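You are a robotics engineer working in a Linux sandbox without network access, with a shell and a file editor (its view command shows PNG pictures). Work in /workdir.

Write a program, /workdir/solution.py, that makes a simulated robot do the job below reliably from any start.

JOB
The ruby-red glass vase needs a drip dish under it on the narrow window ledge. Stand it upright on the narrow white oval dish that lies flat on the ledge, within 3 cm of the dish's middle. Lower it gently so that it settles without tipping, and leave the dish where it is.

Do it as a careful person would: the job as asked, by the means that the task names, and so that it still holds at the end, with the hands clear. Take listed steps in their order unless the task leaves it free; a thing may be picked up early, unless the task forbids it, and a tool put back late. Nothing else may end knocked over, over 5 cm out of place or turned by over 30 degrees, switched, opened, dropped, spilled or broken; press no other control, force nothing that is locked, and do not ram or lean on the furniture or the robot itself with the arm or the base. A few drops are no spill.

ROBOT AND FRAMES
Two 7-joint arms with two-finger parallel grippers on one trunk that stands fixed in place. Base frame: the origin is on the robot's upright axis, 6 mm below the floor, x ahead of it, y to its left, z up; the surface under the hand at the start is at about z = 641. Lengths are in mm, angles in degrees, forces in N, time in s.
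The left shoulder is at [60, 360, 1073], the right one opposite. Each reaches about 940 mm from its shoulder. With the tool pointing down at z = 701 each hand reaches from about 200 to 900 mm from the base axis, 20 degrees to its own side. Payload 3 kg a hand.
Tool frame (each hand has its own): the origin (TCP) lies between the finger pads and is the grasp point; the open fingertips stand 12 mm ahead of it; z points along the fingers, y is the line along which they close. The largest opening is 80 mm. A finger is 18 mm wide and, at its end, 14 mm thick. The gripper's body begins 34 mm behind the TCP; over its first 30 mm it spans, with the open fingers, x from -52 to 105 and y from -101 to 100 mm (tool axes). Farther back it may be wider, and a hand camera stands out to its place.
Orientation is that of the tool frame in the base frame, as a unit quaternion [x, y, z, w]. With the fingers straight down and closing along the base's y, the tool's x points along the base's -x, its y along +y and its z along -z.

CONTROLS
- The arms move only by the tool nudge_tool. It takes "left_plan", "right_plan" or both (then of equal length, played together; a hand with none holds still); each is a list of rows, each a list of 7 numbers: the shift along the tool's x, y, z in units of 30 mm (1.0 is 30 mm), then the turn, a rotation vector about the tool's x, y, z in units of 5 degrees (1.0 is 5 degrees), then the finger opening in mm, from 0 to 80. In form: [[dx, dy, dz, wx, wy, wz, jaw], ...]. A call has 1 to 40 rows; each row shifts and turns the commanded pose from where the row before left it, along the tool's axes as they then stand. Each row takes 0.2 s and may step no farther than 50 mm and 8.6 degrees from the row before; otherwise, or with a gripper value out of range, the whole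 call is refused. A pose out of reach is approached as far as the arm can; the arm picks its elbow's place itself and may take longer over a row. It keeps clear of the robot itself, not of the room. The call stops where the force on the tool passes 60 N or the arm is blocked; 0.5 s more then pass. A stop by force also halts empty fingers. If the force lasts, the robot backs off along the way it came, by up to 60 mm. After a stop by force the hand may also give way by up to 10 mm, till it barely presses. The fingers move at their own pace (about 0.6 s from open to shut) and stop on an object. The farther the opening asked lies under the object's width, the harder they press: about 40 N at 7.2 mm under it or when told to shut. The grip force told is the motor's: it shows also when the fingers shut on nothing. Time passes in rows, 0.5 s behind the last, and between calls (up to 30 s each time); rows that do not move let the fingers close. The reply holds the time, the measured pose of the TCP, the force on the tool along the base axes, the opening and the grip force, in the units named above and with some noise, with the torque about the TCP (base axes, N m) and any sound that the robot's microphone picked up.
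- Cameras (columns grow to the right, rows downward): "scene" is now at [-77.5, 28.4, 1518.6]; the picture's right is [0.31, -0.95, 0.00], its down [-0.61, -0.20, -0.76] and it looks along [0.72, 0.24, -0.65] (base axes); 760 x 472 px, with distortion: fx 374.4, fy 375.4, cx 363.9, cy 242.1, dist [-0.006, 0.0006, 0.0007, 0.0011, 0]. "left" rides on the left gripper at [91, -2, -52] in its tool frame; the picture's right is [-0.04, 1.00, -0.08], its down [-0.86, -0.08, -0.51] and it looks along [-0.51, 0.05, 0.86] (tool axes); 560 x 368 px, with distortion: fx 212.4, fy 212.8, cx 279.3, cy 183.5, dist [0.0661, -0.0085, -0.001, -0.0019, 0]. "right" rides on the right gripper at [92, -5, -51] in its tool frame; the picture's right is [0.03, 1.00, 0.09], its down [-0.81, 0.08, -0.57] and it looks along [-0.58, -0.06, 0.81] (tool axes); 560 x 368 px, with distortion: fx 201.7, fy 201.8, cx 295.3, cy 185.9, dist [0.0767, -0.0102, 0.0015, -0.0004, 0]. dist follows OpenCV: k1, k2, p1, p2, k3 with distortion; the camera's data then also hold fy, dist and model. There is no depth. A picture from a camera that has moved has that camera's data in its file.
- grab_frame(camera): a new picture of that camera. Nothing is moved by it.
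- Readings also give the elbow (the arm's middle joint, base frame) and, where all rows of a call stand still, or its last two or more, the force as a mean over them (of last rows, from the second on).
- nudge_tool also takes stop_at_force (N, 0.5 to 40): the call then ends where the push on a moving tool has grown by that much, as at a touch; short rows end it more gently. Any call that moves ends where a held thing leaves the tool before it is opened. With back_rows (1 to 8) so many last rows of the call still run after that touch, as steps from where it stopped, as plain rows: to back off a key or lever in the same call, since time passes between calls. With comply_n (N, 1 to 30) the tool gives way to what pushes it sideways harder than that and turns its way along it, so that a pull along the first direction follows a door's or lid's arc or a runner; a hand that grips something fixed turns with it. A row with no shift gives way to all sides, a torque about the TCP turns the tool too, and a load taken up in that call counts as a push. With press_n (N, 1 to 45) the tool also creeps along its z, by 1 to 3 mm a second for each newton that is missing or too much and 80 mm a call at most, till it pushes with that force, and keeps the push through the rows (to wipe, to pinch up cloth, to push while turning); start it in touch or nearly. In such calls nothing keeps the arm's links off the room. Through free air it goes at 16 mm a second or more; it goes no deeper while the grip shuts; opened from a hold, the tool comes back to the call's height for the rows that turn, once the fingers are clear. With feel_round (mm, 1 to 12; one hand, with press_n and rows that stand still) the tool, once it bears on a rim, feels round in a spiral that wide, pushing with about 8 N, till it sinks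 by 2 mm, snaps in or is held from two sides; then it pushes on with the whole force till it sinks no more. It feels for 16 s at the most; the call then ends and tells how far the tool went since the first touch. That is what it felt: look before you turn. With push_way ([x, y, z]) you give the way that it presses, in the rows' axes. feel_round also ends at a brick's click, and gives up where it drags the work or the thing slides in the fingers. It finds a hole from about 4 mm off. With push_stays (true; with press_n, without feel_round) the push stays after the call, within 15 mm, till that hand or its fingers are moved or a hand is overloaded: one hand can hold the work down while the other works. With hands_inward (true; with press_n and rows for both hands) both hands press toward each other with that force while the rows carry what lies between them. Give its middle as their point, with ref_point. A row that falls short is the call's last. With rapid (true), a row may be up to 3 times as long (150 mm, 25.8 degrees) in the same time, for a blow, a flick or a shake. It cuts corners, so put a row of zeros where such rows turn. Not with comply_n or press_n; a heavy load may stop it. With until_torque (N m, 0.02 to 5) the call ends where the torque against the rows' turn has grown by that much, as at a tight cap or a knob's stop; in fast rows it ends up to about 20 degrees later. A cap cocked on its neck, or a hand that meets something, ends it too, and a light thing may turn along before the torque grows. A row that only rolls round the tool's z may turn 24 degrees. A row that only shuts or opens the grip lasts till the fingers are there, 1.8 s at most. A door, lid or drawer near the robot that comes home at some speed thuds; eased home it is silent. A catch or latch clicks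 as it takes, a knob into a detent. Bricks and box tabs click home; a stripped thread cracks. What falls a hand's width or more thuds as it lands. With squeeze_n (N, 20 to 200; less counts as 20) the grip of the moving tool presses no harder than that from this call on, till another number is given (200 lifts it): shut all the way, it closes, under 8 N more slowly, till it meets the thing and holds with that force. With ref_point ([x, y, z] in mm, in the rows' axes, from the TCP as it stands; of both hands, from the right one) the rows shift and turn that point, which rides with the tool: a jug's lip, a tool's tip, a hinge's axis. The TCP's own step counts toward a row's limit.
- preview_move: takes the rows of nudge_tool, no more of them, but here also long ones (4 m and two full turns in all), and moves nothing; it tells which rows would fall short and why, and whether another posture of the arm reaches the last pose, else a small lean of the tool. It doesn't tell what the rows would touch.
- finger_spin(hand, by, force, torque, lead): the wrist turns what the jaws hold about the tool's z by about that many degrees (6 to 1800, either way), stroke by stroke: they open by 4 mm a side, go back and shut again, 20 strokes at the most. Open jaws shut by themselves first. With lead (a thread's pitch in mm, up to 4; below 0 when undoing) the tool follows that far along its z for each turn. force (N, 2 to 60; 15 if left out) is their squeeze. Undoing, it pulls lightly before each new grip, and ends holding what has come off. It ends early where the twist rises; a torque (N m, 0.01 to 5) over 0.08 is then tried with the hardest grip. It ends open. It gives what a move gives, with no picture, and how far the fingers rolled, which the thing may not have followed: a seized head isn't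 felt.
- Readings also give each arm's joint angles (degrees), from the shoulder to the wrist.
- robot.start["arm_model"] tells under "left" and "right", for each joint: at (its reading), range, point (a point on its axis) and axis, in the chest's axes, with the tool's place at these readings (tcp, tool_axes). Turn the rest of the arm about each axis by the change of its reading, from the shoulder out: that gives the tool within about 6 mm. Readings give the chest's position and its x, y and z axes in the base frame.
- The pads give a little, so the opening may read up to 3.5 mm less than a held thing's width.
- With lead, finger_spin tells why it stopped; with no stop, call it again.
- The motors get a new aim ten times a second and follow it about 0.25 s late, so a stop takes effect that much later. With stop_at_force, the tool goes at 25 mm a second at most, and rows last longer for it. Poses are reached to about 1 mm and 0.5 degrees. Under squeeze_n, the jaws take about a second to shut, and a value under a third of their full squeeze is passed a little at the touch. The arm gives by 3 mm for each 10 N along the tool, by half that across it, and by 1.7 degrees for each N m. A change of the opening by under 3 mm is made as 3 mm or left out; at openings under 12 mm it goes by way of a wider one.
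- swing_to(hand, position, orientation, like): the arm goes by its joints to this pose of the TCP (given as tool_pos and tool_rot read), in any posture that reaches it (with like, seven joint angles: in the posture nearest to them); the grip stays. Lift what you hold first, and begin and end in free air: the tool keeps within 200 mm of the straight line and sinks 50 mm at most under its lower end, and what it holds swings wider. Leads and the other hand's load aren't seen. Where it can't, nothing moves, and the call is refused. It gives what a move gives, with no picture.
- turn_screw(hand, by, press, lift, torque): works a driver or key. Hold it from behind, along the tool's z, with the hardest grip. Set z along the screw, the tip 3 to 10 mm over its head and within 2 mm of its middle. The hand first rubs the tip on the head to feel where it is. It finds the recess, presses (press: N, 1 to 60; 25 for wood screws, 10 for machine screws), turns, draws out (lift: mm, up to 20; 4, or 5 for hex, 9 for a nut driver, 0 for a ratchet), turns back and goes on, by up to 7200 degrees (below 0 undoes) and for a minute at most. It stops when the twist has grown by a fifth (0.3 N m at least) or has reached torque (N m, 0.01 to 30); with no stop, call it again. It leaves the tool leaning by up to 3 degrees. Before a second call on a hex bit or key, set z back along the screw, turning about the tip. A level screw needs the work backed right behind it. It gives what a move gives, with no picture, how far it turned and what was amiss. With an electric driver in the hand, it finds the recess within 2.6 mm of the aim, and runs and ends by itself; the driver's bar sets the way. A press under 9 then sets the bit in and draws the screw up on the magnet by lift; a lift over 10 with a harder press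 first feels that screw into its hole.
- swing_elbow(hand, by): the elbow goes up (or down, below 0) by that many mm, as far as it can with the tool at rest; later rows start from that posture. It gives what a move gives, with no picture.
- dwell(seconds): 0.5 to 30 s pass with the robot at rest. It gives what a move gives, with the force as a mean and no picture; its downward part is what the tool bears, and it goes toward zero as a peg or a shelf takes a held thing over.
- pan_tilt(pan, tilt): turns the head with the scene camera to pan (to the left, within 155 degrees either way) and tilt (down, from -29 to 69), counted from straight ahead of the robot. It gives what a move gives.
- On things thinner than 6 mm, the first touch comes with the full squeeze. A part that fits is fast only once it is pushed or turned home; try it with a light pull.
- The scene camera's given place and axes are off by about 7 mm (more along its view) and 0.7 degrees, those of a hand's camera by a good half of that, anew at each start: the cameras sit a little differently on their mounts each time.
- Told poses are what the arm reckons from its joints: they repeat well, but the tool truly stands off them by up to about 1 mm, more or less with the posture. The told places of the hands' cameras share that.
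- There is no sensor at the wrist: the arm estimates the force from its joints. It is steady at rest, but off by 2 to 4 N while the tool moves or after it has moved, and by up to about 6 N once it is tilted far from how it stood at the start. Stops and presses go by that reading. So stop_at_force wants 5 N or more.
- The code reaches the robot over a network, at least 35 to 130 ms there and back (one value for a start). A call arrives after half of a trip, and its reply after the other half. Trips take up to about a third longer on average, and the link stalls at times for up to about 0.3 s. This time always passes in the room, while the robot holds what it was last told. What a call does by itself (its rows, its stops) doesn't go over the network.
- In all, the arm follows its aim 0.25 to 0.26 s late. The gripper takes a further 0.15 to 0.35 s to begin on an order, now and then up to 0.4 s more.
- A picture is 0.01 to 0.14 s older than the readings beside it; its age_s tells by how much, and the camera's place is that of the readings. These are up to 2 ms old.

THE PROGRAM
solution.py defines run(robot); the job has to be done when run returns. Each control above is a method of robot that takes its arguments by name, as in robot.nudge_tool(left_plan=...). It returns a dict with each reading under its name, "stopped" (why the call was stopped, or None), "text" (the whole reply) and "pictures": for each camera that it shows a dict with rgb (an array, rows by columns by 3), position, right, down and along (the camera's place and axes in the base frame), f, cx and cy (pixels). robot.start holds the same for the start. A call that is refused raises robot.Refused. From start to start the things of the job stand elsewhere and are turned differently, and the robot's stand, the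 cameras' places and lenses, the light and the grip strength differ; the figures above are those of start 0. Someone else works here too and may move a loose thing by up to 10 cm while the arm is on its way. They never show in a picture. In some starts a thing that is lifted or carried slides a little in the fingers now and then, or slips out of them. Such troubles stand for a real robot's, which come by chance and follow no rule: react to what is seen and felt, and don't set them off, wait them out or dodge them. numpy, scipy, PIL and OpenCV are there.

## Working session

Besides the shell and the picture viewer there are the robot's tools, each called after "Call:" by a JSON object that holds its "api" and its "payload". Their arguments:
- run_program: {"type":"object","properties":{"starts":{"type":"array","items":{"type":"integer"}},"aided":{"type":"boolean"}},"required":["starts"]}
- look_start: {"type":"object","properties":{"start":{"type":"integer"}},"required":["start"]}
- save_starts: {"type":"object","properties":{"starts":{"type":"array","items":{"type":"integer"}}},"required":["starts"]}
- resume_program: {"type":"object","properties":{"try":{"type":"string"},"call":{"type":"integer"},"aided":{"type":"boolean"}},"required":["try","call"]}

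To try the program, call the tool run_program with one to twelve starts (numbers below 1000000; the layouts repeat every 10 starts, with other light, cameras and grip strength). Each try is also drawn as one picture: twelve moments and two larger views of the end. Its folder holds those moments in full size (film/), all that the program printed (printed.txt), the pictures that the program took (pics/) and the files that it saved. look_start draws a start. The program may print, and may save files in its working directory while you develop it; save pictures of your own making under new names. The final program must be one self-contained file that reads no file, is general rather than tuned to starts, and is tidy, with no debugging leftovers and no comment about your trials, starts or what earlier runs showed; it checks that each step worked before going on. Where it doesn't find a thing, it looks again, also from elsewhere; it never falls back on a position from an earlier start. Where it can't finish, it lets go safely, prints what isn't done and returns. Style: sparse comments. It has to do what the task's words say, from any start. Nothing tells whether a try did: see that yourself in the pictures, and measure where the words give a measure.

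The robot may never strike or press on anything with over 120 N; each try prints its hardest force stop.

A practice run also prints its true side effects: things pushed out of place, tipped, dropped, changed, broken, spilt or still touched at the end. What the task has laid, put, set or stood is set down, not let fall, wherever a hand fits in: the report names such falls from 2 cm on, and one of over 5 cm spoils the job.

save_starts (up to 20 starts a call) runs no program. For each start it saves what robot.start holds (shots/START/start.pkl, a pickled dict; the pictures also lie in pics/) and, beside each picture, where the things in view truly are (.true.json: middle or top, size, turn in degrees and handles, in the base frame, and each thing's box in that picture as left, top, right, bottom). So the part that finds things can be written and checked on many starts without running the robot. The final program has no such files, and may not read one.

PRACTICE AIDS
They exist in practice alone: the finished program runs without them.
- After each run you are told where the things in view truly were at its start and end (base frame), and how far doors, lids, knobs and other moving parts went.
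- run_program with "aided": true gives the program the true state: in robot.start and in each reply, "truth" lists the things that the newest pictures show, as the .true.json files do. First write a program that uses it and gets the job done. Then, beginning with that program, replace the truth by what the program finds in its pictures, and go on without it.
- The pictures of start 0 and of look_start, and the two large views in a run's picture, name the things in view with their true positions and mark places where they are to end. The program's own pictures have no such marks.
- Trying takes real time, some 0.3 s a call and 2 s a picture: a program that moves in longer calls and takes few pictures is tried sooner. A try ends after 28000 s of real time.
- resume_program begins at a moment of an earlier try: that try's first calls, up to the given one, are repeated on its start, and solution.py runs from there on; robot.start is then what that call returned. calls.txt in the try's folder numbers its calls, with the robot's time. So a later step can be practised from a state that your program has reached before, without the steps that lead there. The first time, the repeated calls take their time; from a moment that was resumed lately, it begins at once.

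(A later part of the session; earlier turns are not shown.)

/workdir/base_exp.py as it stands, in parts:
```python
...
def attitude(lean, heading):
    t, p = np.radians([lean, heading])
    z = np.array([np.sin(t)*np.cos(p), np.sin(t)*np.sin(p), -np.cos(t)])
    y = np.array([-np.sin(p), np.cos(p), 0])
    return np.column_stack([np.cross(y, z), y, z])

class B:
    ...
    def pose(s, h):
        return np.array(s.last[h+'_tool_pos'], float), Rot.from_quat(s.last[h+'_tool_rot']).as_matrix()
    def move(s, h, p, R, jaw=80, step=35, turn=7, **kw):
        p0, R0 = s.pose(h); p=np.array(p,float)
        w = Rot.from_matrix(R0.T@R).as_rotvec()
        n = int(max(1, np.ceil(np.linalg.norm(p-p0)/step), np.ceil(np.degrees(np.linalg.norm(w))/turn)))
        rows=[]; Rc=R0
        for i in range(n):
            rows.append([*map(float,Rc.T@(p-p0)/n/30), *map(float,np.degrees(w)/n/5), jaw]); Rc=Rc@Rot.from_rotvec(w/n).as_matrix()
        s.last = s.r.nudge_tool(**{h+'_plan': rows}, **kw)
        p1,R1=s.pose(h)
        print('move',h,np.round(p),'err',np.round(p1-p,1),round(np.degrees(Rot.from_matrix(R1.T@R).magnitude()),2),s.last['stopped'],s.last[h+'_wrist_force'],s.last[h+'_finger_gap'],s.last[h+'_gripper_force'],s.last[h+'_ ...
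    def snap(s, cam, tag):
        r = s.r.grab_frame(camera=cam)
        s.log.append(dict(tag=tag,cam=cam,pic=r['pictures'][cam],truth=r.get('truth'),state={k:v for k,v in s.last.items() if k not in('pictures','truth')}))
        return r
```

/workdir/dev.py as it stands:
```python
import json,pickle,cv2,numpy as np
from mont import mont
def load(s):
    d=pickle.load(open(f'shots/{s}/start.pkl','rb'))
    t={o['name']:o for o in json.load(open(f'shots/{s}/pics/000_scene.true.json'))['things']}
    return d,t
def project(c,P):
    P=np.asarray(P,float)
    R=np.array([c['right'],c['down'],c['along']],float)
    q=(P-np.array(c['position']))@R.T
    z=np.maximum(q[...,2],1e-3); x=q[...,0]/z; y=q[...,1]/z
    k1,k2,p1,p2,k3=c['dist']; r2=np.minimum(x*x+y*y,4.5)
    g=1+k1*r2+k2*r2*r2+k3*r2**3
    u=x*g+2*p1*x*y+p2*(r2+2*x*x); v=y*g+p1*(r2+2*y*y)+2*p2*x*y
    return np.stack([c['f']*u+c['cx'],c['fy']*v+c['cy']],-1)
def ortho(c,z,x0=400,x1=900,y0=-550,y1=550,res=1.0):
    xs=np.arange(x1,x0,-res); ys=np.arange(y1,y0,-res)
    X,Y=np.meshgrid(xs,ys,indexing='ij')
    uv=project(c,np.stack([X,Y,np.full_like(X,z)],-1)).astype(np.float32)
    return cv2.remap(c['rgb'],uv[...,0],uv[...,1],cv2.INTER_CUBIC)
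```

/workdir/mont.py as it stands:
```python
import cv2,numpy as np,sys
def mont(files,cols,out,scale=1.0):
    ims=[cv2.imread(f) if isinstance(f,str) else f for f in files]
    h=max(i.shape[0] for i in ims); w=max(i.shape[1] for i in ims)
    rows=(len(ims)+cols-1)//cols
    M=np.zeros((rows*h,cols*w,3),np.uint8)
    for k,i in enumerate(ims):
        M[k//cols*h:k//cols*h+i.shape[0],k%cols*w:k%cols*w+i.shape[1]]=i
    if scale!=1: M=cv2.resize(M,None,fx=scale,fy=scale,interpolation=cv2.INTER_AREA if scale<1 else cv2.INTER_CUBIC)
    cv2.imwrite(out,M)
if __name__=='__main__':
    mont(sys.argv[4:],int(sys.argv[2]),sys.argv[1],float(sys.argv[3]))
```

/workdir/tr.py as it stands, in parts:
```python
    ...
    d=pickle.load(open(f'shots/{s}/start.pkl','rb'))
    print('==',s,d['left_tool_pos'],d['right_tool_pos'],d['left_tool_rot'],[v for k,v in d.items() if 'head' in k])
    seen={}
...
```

```bash
cd /workdir; grep -v -E '^(right_|chest|head|left_elbow|left_joint|left_tool)' runs/003_start7/printed.txt | sed -n 7,28p | cut -c1-260; grep -E '^ +(a|far|near|at) ' runs/003_start[24]/printed.txt | cut -c1-150; python3 mont.py v/a.jpg 3 1 $(ls runs/003_start5/pics/*left.png | sed -n '3,5p;10,13p') $(ls runs/003_start0/pics/*right.png | tail -1)
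```

```text
move left [ 575. -168.  811.] err [1.9 0.3 0. ] 0.29 None [-0.2, -0.6, -1.3] 80.0 0.1 [39.3, 47.5, 7.4, 92.2, -39.8, 26.5, 65.1] [] 9.8
    near [([595.0, -172.0, 710.0], 0, [642.0, 778.0]), ([646.0, 149.0, 653.0], 0, [642.0, 663.0])] [-0.1, -0.05, -0.1] []
move left [ 594. -172.  760.] err [-0.7 -0.2  0.1] 0.36 None [-2.0, -0.9, -1.2] 80.0 0.0 [40.0, 56.1, 5.9, 84.8, -39.9, 24.9, 64.7] [] 11.7
    at [([595.0, -172.0, 710.0], 0, [642.0, 778.0]), ([646.0, 149.0, 653.0], 0, [642.0, 663.0])] [-0.07, -0.28, 0.1] []
[-2.0, -0.9, -1.5]
t: 14.7
left_wrist_force: [-2.3, -1.0, -1.1]
left_mean force: [-2.19, -1.03, -1.28]
left_wrist_torque: [-0.22, -0.33, 0.05]
left_finger_gap: 54.8
left_gripper_force: 24.9
left joints allow a turn about the tool's z of: [280.0, -110.0]
    shut [([595.0, -172.0, 710.0], 0, [642.0, 778.0]), ([646.0, 149.0, 653.0], 0, [642.0, 663.0])] [-0.22, -0.33, 0.05] []
move left [ 594. -172.  772.] err [ 0.5  0.7 -0.9] 0.33 None [-2.6, 0.7, -5.4] 54.8 25.8 [39.8, 54.7, 6.2, 85.4, -39.3, 26.0, 64.4] [] 16.0
    lift [([596.0, -171.0, 721.0], 0, [653.0, 789.0]), ([646.0, 149.0, 653.0], 0, [642.0, 663.0])] [-0.09, -0.25, -0.17] []
[-2.3, 0.4, -5.4]
move left [ 594. -172.  792.] err [-0.2 -0.2  0.6] 0.2 stopped in row 3 (left hand): the held thing left the tool; the commanded pose is now the measured one [-2.9, -1.4, -1.5] 44.8 0.1 [39.2, 52.0, 7.1, 87.0, -38.8, 26.9, 63.1] [] 18.9
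    lift [([595.0, -173.0, 710.0], 0, [642.0, 778.0]), ([646.0, 149.0, 653.0], 0, [642.0, 663.0])] [-0.01, -0.29, 0.07] []
move left [619. -11. 792.] err [-0.2 -0.7  0.1] 0.19 None [-0.8, -1.8, -1.5] 0.0 18.8 [32.6, 40.8, -0.8, 108.4, -41.7, 14.9, 67.5] [] 21.5
    mid [([595.0, -169.0, 710.0], 0, [642.0, 778.0]), ([646.0, 149.0, 653.0], 0, [642.0, 663.0])] [0.16, -0.18, 0.0] []
move left [645. 149. 792.] err [0.  0.4 0.6] 0.16 None [0.3, -0.7, -2.8] 0.0 18.4 [22.2, 35.5, -6.0, 119.4, -45.0, 6.8, 66.8] [] 24.0
    over [([595.0, -169.0, 710.0], 0, [642.0, 778.0]), ([646.0, 149.0, 653.0], 0, [642.0, 663.0])] [-0.03, -0.02, 0.1] []
runs/003_start2/printed.txt:    a [([627.0, 34.0, 701.0], 0, [633.0, 769.0]), ([621.0, 300.0, 644.0], 0, [633.0, 654.0])] [-0.09, 0.26, -0.05] []
runs/003_start2/printed.txt:    far [([627.0, 34.0, 701.0], 0, [633.0, 769.0]), ([621.0, 300.0, 644.0], 0, [633.0, 654.0])] [-0.15, -0.07, 0.03] []
runs/003_start2/printed.txt:    near [([618.0, 100.0, 701.0], 0, [633.0, 769.0]), ([621.0, 300.0, 644.0], 0, [633.0, 654.0])] [-0.32, -0.15, 0.02] []
runs/003_start2/printed.txt:    near [([618.0, 100.0, 701.0], 0, [633.0, 769.0]), ([621.0, 300.0, 644.0], 0, [633.0, 654.0])] [-0.04, 0.08, 0.0] []
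runs/003_start2/printed.txt:    at [([618.0, 100.0, 701.0], 0, [633.0, 769.0]), ([621.0, 300.0, 644.0], 0, [633.0, 654.0])] [-0.23, 0.11, 0.04] []
runs/003_start4/printed.txt:    a [([704.0, -51.0, 700.0], 0, [632.0, 767.0]), ([655.0, 208.0, 642.0], 0, [632.0, 653.0])] [0.28, 0.01, -0.07] []
runs/003_start4/printed.txt:    far [([704.0, -51.0, 700.0], 0, [632.0, 767.0]), ([655.0, 208.0, 642.0], 0, [632.0, 653.0])] [0.16, 0.05, 0.11] []
runs/003_start4/printed.txt:    near [([684.0, -133.0, 700.0], 0, [632.0, 767.0]), ([655.0, 208.0, 642.0], 0, [632.0, 653.0])] [0.19, 0.04, 0.24] []
runs/003_start4/printed.txt:    near [([684.0, -133.0, 700.0], 0, [632.0, 767.0]), ([655.0, 208.0, 642.0], 0, [632.0, 653.0])] [0.1, 0.05, 0.19] []
runs/003_start4/printed.txt:    at [([684.0, -133.0, 700.0], 0, [632.0, 767.0]), ([655.0, 208.0, 642.0], 0, [632.0, 653.0])] [0.35, 0.16, 0.27] []
```

View /workdir/v/a.jpg

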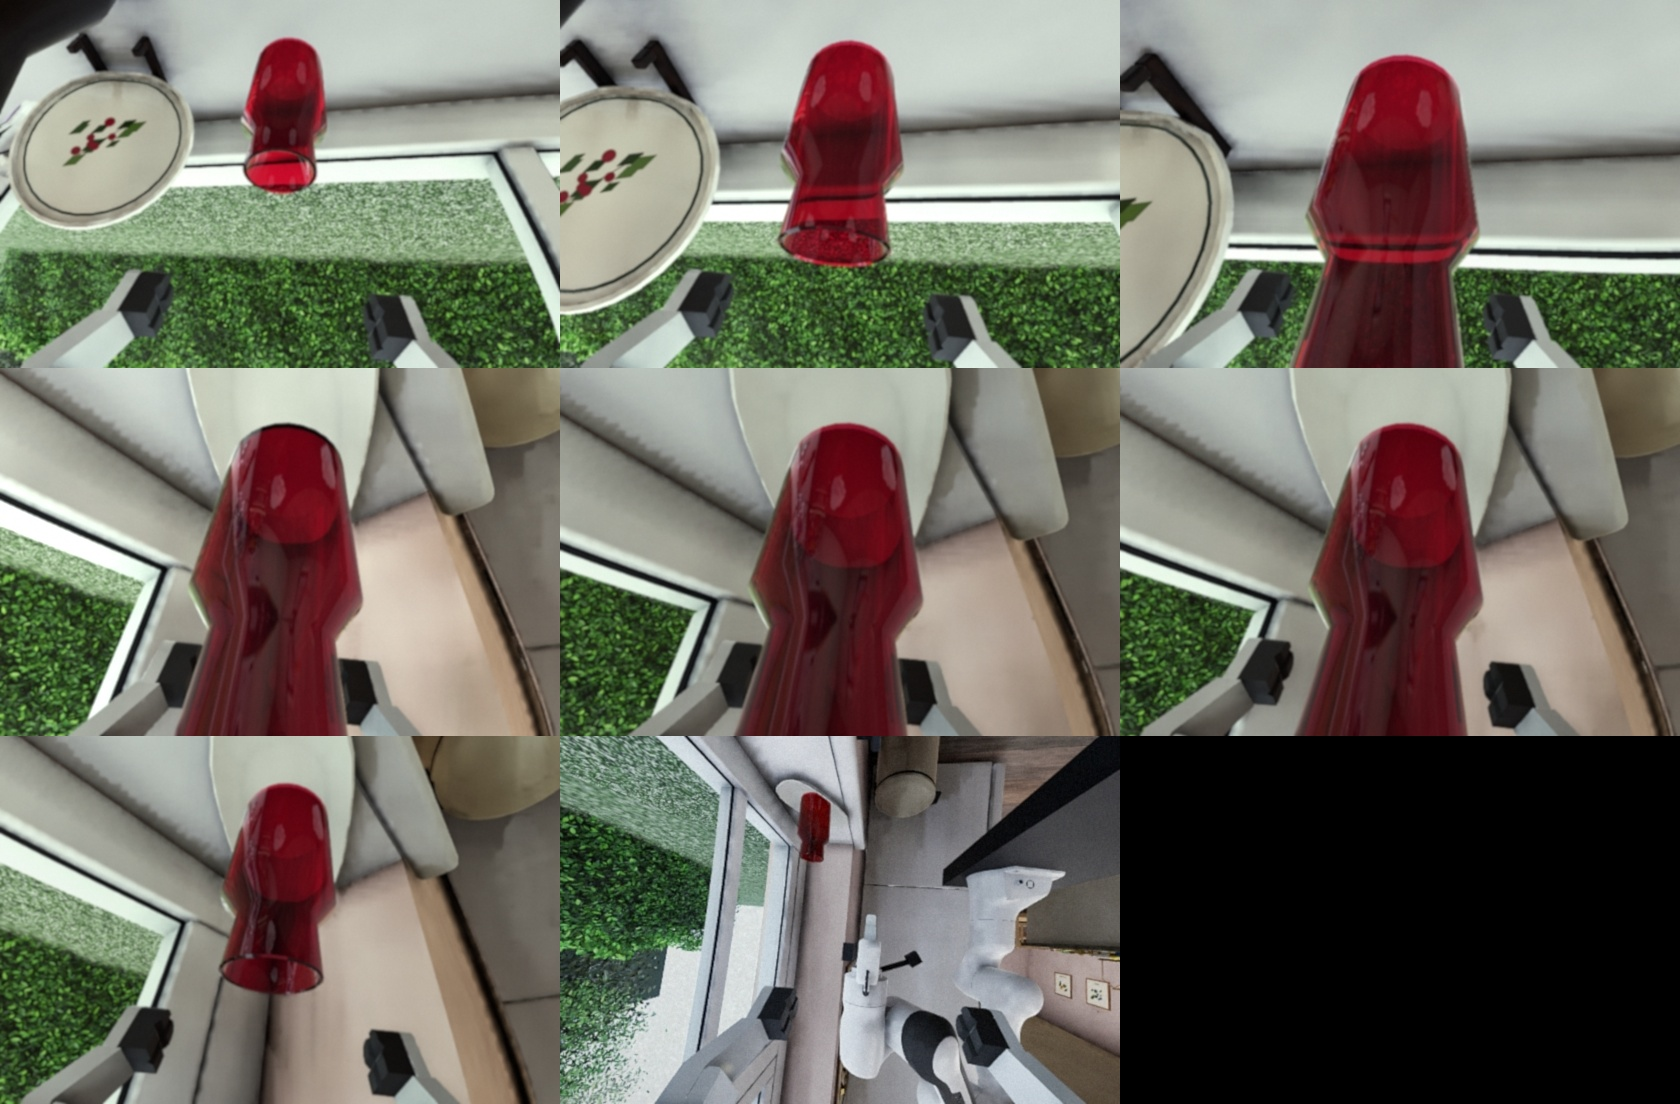

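```bash
cd /workdir; cat > armdev.py <<'E'
from dev import *
from scipy.spatial.transform import Rotation as Rot
class Arm:
    def __init__(s,start):
        m=start['arm_model']['left']; C=np.array(start['chest axes']).T; o=np.array(start['chest position'])
        s.q0=np.radians(m['at']); s.lim=np.radians(m['range']); s.P=np.array(m['point'])@C.T+o; s.A=np.array(m['axis'])@C.T
        s.tcp=C@m['tcp']+o; s.R=C@np.array(m['tool_axes']).T
    def fk(s,q):
        R=np.eye(3); t=np.zeros(3); P=[];A=[]
        Rs=Rot.from_rotvec(s.A*(q-s.q0)[:,None]).as_matrix()
        for i in range(7):
            P.append(R@s.P[i]+t); A.append(R@s.A[i]); R=R@Rs[i]; t=P[-1]-R@s.P[i]
        return np.array(P),np.array(A),R@s.tcp+t,R@s.R
    def follow(s,q,p,R,W=np.ones(7)):
        for it in range(200):
            P,A,t,Rc=s.fk(q)
            e=np.r_[(p-t)/300,Rot.from_matrix(R@Rc.T).as_rotvec()]
            n=np.linalg.norm(e)
            if n<1e-3: break
            J=np.vstack([np.cross(A,t-P).T/300,A.T])*W
            q=np.clip(q+W*(J.T@np.linalg.solve(J@J.T+1e-4*np.eye(6),e*min(1,0.04/n))),*s.lim.T)
        return q
E
python3 - <<'E'
from armdev import *
np.set_printoptions(precision=0,suppress=True,linewidth=200)
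for s in (0,2,5,6):
    d,t=load(s); a=Arm(d); L=pickle.load(open(f'runs/003_start{s}/log.pkl','rb'))
    q=np.radians(d['left_joint angles'])
    for e in L:
        if e['tag'] not in('a','far','at','mid','over','down'): continue
        st=e['state']; qt=np.radians(st['left_joint angles']); p=np.array(st['left_tool_pos']); R=Rot.from_quat(st['left_tool_rot']).as_matrix()
        qp=a.follow(q,p,R); P,A,tc,_=a.fk(qt)
        print(s,e['tag'],np.degrees(qt),np.degrees(qp-qt),'W',P[4],a.fk(qp)[0][4]-P[4],'fk',tc-p); q=qt
L=pickle.load(open(f'runs/003_start0/log.pkl','rb')); e=L[-1]; c=e['pic']; st=e['state']
p=np.array(st['left_tool_pos']); R=Rot.from_quat(st['left_tool_rot']).as_matrix()
ims=[]
for y in (0,-95):
    res=.5
    Z,X=np.meshgrid(np.arange(-330,60,res),np.arange(-120,200,res),indexing='ij')
    uv=project(c,p+np.stack([X,0*X+y,Z],-1)@R.T).astype(np.float32)
    o=cv2.remap(c['rgb'],uv[...,0],uv[...,1],cv2.INTER_CUBIC)[...,::-1].copy()
    for z in range(-300,60,50): cv2.putText(o,str(z),(0,int((z+330)/res)),0,0.4,(0,255,255)); cv2.line(o,(0,int((z+330)/res)),(900,int((z+330)/res)),(0,155,155))
    for x in range(-100,200,50): cv2.putText(o,str(x),(int((x+120)/res),12),0,0.4,(0,255,255));cv2.line(o,(int((x+120)/res),0),(int((x+120)/res),900),(0,155,155))
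    ims.append(o)
d,t=load(6); c=d['pictures']['scene']; p=np.array(d['left_tool_pos']); R=Rot.from_quat(d['left_tool_rot']).as_matrix()
L=pickle.load(open(f'runs/002_start3/log.pkl','rb')); c=L[0]['pic']; p=np.array(L[0]['state']['left_tool_pos'])
u=project(c,p).astype(int); ims.append(cv2.resize(c['rgb'][max(0,u[1]-150):u[1]+40,u[0]-90:u[0]+60,::-1],None,fx=4,fy=4,interpolation=cv2.INTER_CUBIC))
mont(ims,3,'v/a.jpg')
E
```

```text
0 a [ 11. -18.  12. 156.   5.  42.  19.] [ 0.  0. -0.  0. -0.  0.  0.] W [ 336.  237. 1167.] [ 0.  0. -0.] fk [ 0. -0.  0.]
0 far [ 26.  25.  12. 119. -45.  25.  76.] [ 0. -0. -0.  0.  0. -0. -0.] W [ 461.   59. 1065.] [-1.  0. -0.] fk [ 1. -0.  0.]
0 at [ 30.  45.   3. 105. -53.  18.  81.] [-1.  0.  1.  0. -1.  0.  0.] W [515.  59. 946.] [ 0.  1. -0.] fk [ 0. -1.  0.]
0 mid [ 24.  34.  -0. 121. -57.  11.  82.] [ 0. -0. -0.  0.  1. -0. -0.] W [502. 160. 980.] [-0.  0. -0.] fk [-0. -0.  0.]
0 over [ 25.  30. -12. 129. -68.   1.  89.] [-1. -0.  1. -0. -0.  0.  0.] W [494. 260. 982.] [0. 0. 0.] fk [-0. -0.  0.]
0 down [ 30.  35. -18. 126. -74.  -2.  97.] [-0. -0.  0. -0.  0.  0. -0.] W [505. 261. 959.] [-0. -0.  0.] fk [-0.  0. -0.]
2 a [ -7. -23.   5. 161.   3.  42.  -4.] [-0.  0.  0. -0.  0. -0. -0.] W [ 331.  366. 1167.] [ 0.  0. -1.] fk [ 0. -0.  1.]
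2 far [ 18.  24.  13. 123. -49.  21.  74.] [-1.  0.  1. -0. -0.  0.  0.] W [ 477.  117. 1055.] [ 1.  1. -0.] fk [-0. -0.  0.]
2 at [ 20.  41.  -0. 115. -65.   8.  84.] [ 0.  0. -0.  0.  1. -0. -0.] W [531. 188. 939.] [-0. -0. -0.] fk [0. 0. 0.]
2 mid [ 13.  34.  -4. 124. -66.   3.  78.] [-1.  0.  1. -0. -1.  0.  1.] W [521. 283. 968.] [ 1.  0. -0.] fk [0. 0. 1.]
2 over [  5.  33.  -7. 126. -70.  -2.  76.] [ 1.  0. -1.  0.  1. -0. -1.] W [515. 376. 967.] [-1. -0. -1.] fk [0. 0. 0.]
2 down [ 14.  38. -16. 123. -76.  -8.  84.] [-1. -0.  0. -0. -1.  0.  0.] W [526. 380. 944.] [1. 0. 0.] fk [-1. -0. -0.]
5 a [  6. -22.   7. 159.   4.  42.  10.] [-0.  0. -0.  0. -0. -0. -0.] W [ 332.  296. 1167.] [ 0.  0. -0.] fk [-0. -0.  0.]
5 far [ 32.  37.  10. 101. -37.  28.  59.] [-0. -0.  1. -0. -1.  0.  0.] W [ 494.  -17. 1050.] [0. 0. 1.] fk [ 0.  0. -1.]
5 at [ 34.  57.   6.  84. -38.  23.  58.] [-0.  0.  0. -0. -1.  0.  0.] W [540. -25. 929.] [ 0.  0. -0.] fk [0. 0. 1.]
5 mid [ 34.  36. -10. 119. -43.  13.  83.] [ 1.  0. -1.  0.  1. -0. -1.] W [508. 160. 973.] [-0. -0. -1.] fk [-1.  0.  0.]
5 over [ 29.  30. -26. 134. -44.   6.  96.] [-0. -0.  0.  0.  0.  0. -0.] W [479. 339. 980.] [-0. -0. -0.] fk [0. 0. 0.]
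5 down [ 30.  35. -27. 132. -44.   3.  98.] [-0. -0.  0. -0. -0.  0.  0.] W [482. 339. 955.] [0. 0. 0.] fk [-0.  0. -0.]
6 a [ -4. -23.  10. 160.   6.  42.   2.] [-0. -0.  0.  0.  0. -0. -0.] W [ 332.  327. 1168.] [-1. -0. -1.] fk [ 1. -0.  1.]
6 far [  9.  17.  23. 135. -61.  20.  86.] [-0.  0.  0. -0. -0.  0.  0.] W [ 426.  143. 1063.] [-0. -0. -0.] fk [1. 0. 1.]
6 at [ 14.  39.  13. 119. -82.  17. 102.] [ 1. -0. -1.  0.  0. -0.  0.] W [496. 140. 951.] [ 0.  1. -0.] fk [-1. -1.  0.]
6 mid [  8.  27.   7. 132. -93.   9. 106.] [-0.  0. -0. -0. -0. -0.  0.] W [479. 252. 987.] [1. 1. 0.] fk [-1. -0. -0.]
6 over [ -12.   25.   12.  137. -113.    7.  115.] [ 8. -0. -8. -1. -2. -3.  4.] W [467. 362. 991.] [ 6. -3.  2.] fk [-1.  0. -0.]
6 down [ -34.   34.   33.  136. -118.   18.  112.] [ 13.  -3. -12.  -2.  -3.  -6.   7.] W [462. 363. 962.] [ 9. -3.  4.] fk [ 0. -1.  0.]
```

View /workdir/v/a.jpg

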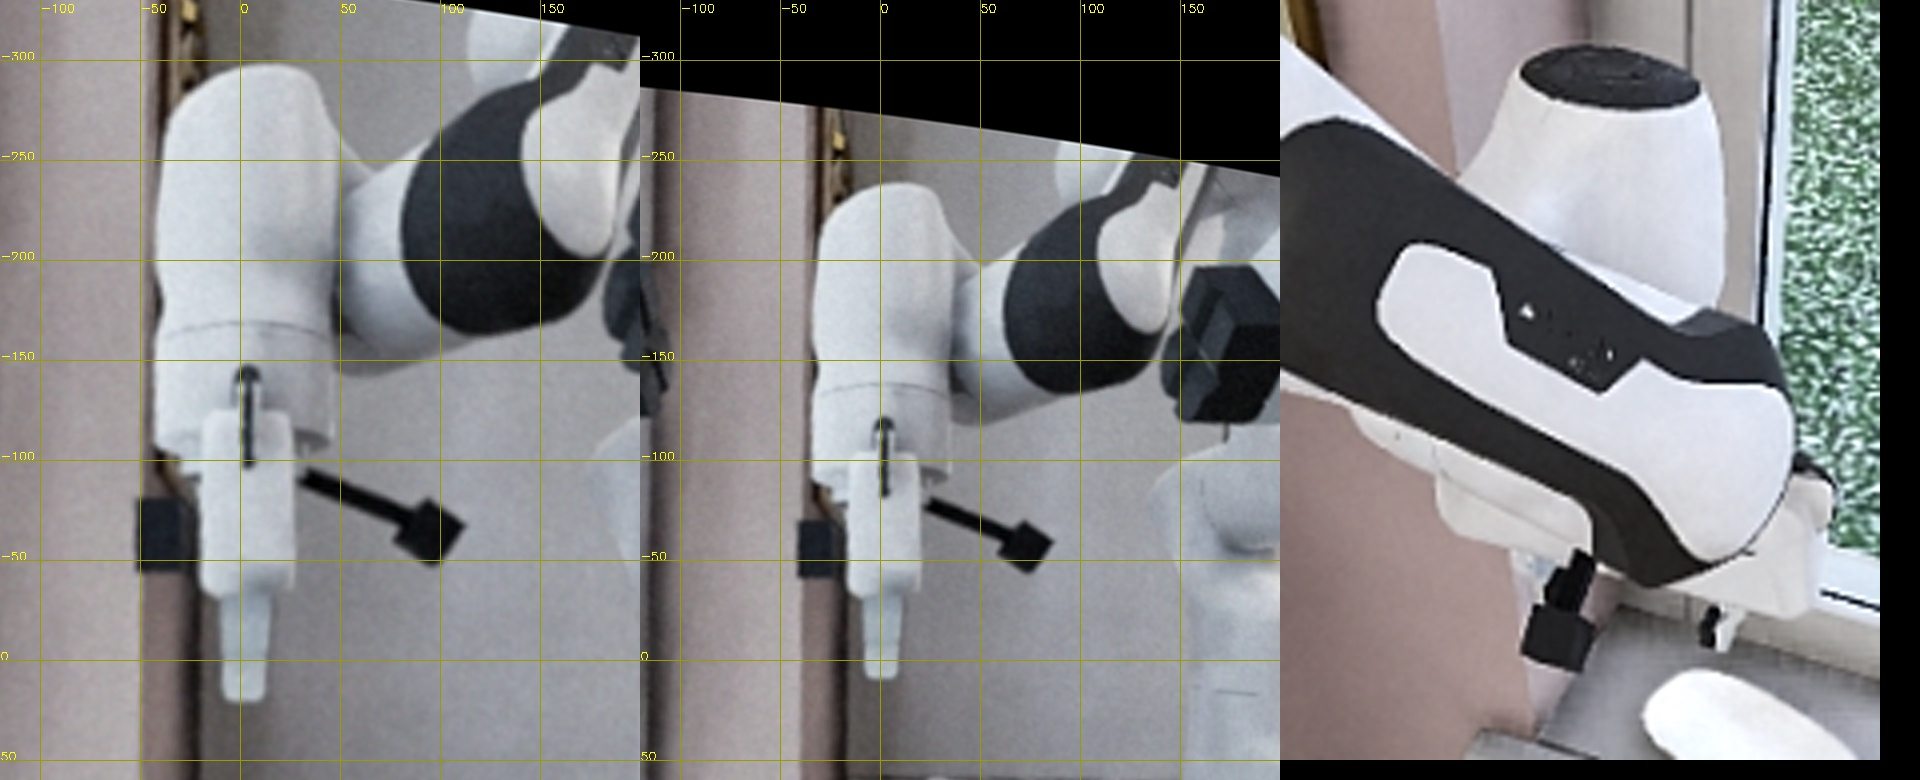

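```bash
cd /workdir; python3 - <<'E'
base=open('base_exp.py').read()
open('solution.py','w').write(base+'''
import builtins
F=[]
def print(*a): F.append(' '.join(map(str,a)))
def run(robot):
    b=B(robot)
    try: go(robot,b)
    finally:
        pickle.dump(b.log,open('log.pkl','wb')); open('log.txt','w').write('\\n'.join(F))
        pickle.dump(robot.start,open('start.pkl','wb'))
def go(robot,b):
    def truth(tag,cam='left'):
        r=b.snap(cam,tag)
        T.update({o['name']:o for o in r['truth']})
        print('   ',tag,[(o['centre'],o['tilt'],o['foot_top_z']) for o in r['truth'] if o['name'] in('ruby vase','sandwich dish')])
        if tag in('down','off'): builtins.print(F[-1])
        return np.array([*T['ruby vase']['centre'][:2],z0]),np.array([*T['sandwich dish']['centre'][:2],z0])
    T={o['name']:o for o in robot.start['truth']}
    z0=T['ruby vase']['foot_top_z'][0]
    p,R=b.pose('right'); b.move('right',[p[0]-20,p[1],1010],R)
    b.move('right',[380,-560,1010],R)
    rng=np.random.default_rng(int(p[0]*10))
    p,R=b.pose('left'); b.move('left',[400,p[1],950],R)
    for y,h in ((230,-15),(60,15),(-130,0)):
        b.move('left',[400,y,950],attitude(3,h)); v,d=truth('survey')
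    hp=-12 if v[1]<-100 else 0
    hd=45 if d[1]>320 else 12
    lean=18 if d[1]>320 else 13
    R=attitude(lean,hp)
    b.move('left',v+[0,0,118]-130*R[:,2],R); v,d=truth('far')
    for i in range(3):
        b.move('left',v+[0,0,118]-55*R[:,2],R); v0=v; v,d=truth('near')
        if np.linalg.norm(v-v0)<3: break
    g=v+[0,0,115]-3*R[:,2]
    b.move('left',g,R,step=10,stop_at_force=8); truth('at')
    b.last=robot.nudge_tool(left_plan=[[0,0,0,0,0,0,0]]); truth('shut')
    def lost():
        if b.last['stopped']:
            builtins.print(b.last['stopped'],b.last['left_finger_gap'])
            truth('slip'); b.last=robot.nudge_tool(left_plan=[[0,0,0,0,0,0,80]]); truth('slipopen')
            p,R=b.pose('left'); b.move('left',p-70*R[:,2],R); truth('off'); return True
    b.move('left',g+[0,0,32],R,jaw=0,step=7); truth('lift')
    if lost(): return
    R2=attitude(lean,hd); g2=d+[0,0,115]-3*R2[:,2]
    u=(g-g2)/np.linalg.norm(g-g2)
    b.move('left',g2+u*130+[0,0,32],R2,jaw=0,step=20); v,d=truth('mid')
    if lost(): return
    off=rng.choice([-16,-12,-8,-5,5,8,12,16]); yaw=np.radians(T['sandwich dish']['yaw']); builtins.print('offset',off)
    g2=d+[0,0,115]-3*R2[:,2]+off*np.array([np.cos(yaw),np.sin(yaw),0])
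    b.move('left',g2+[0,0,32],R2,jaw=0,step=20); v,d=truth('over')
    if lost(): return
    b.move('left',g2+[0,0,3],R2,jaw=0,step=1.5,stop_at_force=6); builtins.print(F[-1][:200])
    truth('down')
    b.last=robot.nudge_tool(left_plan=[[0,0,0,0,0,0,80]]); truth('open')
    b.move('left',g2-70*R2[:,2],R2,step=15); truth('off')
    b.move('left',g2-70*R2[:,2]+[-70,-20,60],R2); truth('end')
    if abs(d[0]-583)<2:
        b.move('left',[400,100,950],attitude(0,0)); b.move('left',[400,100,950],attitude(0,-90))
        b.move('right',[400,-230,1020],attitude(50,90)); b.snap('right','hand')
''')
E
```

```text
(no output)
```

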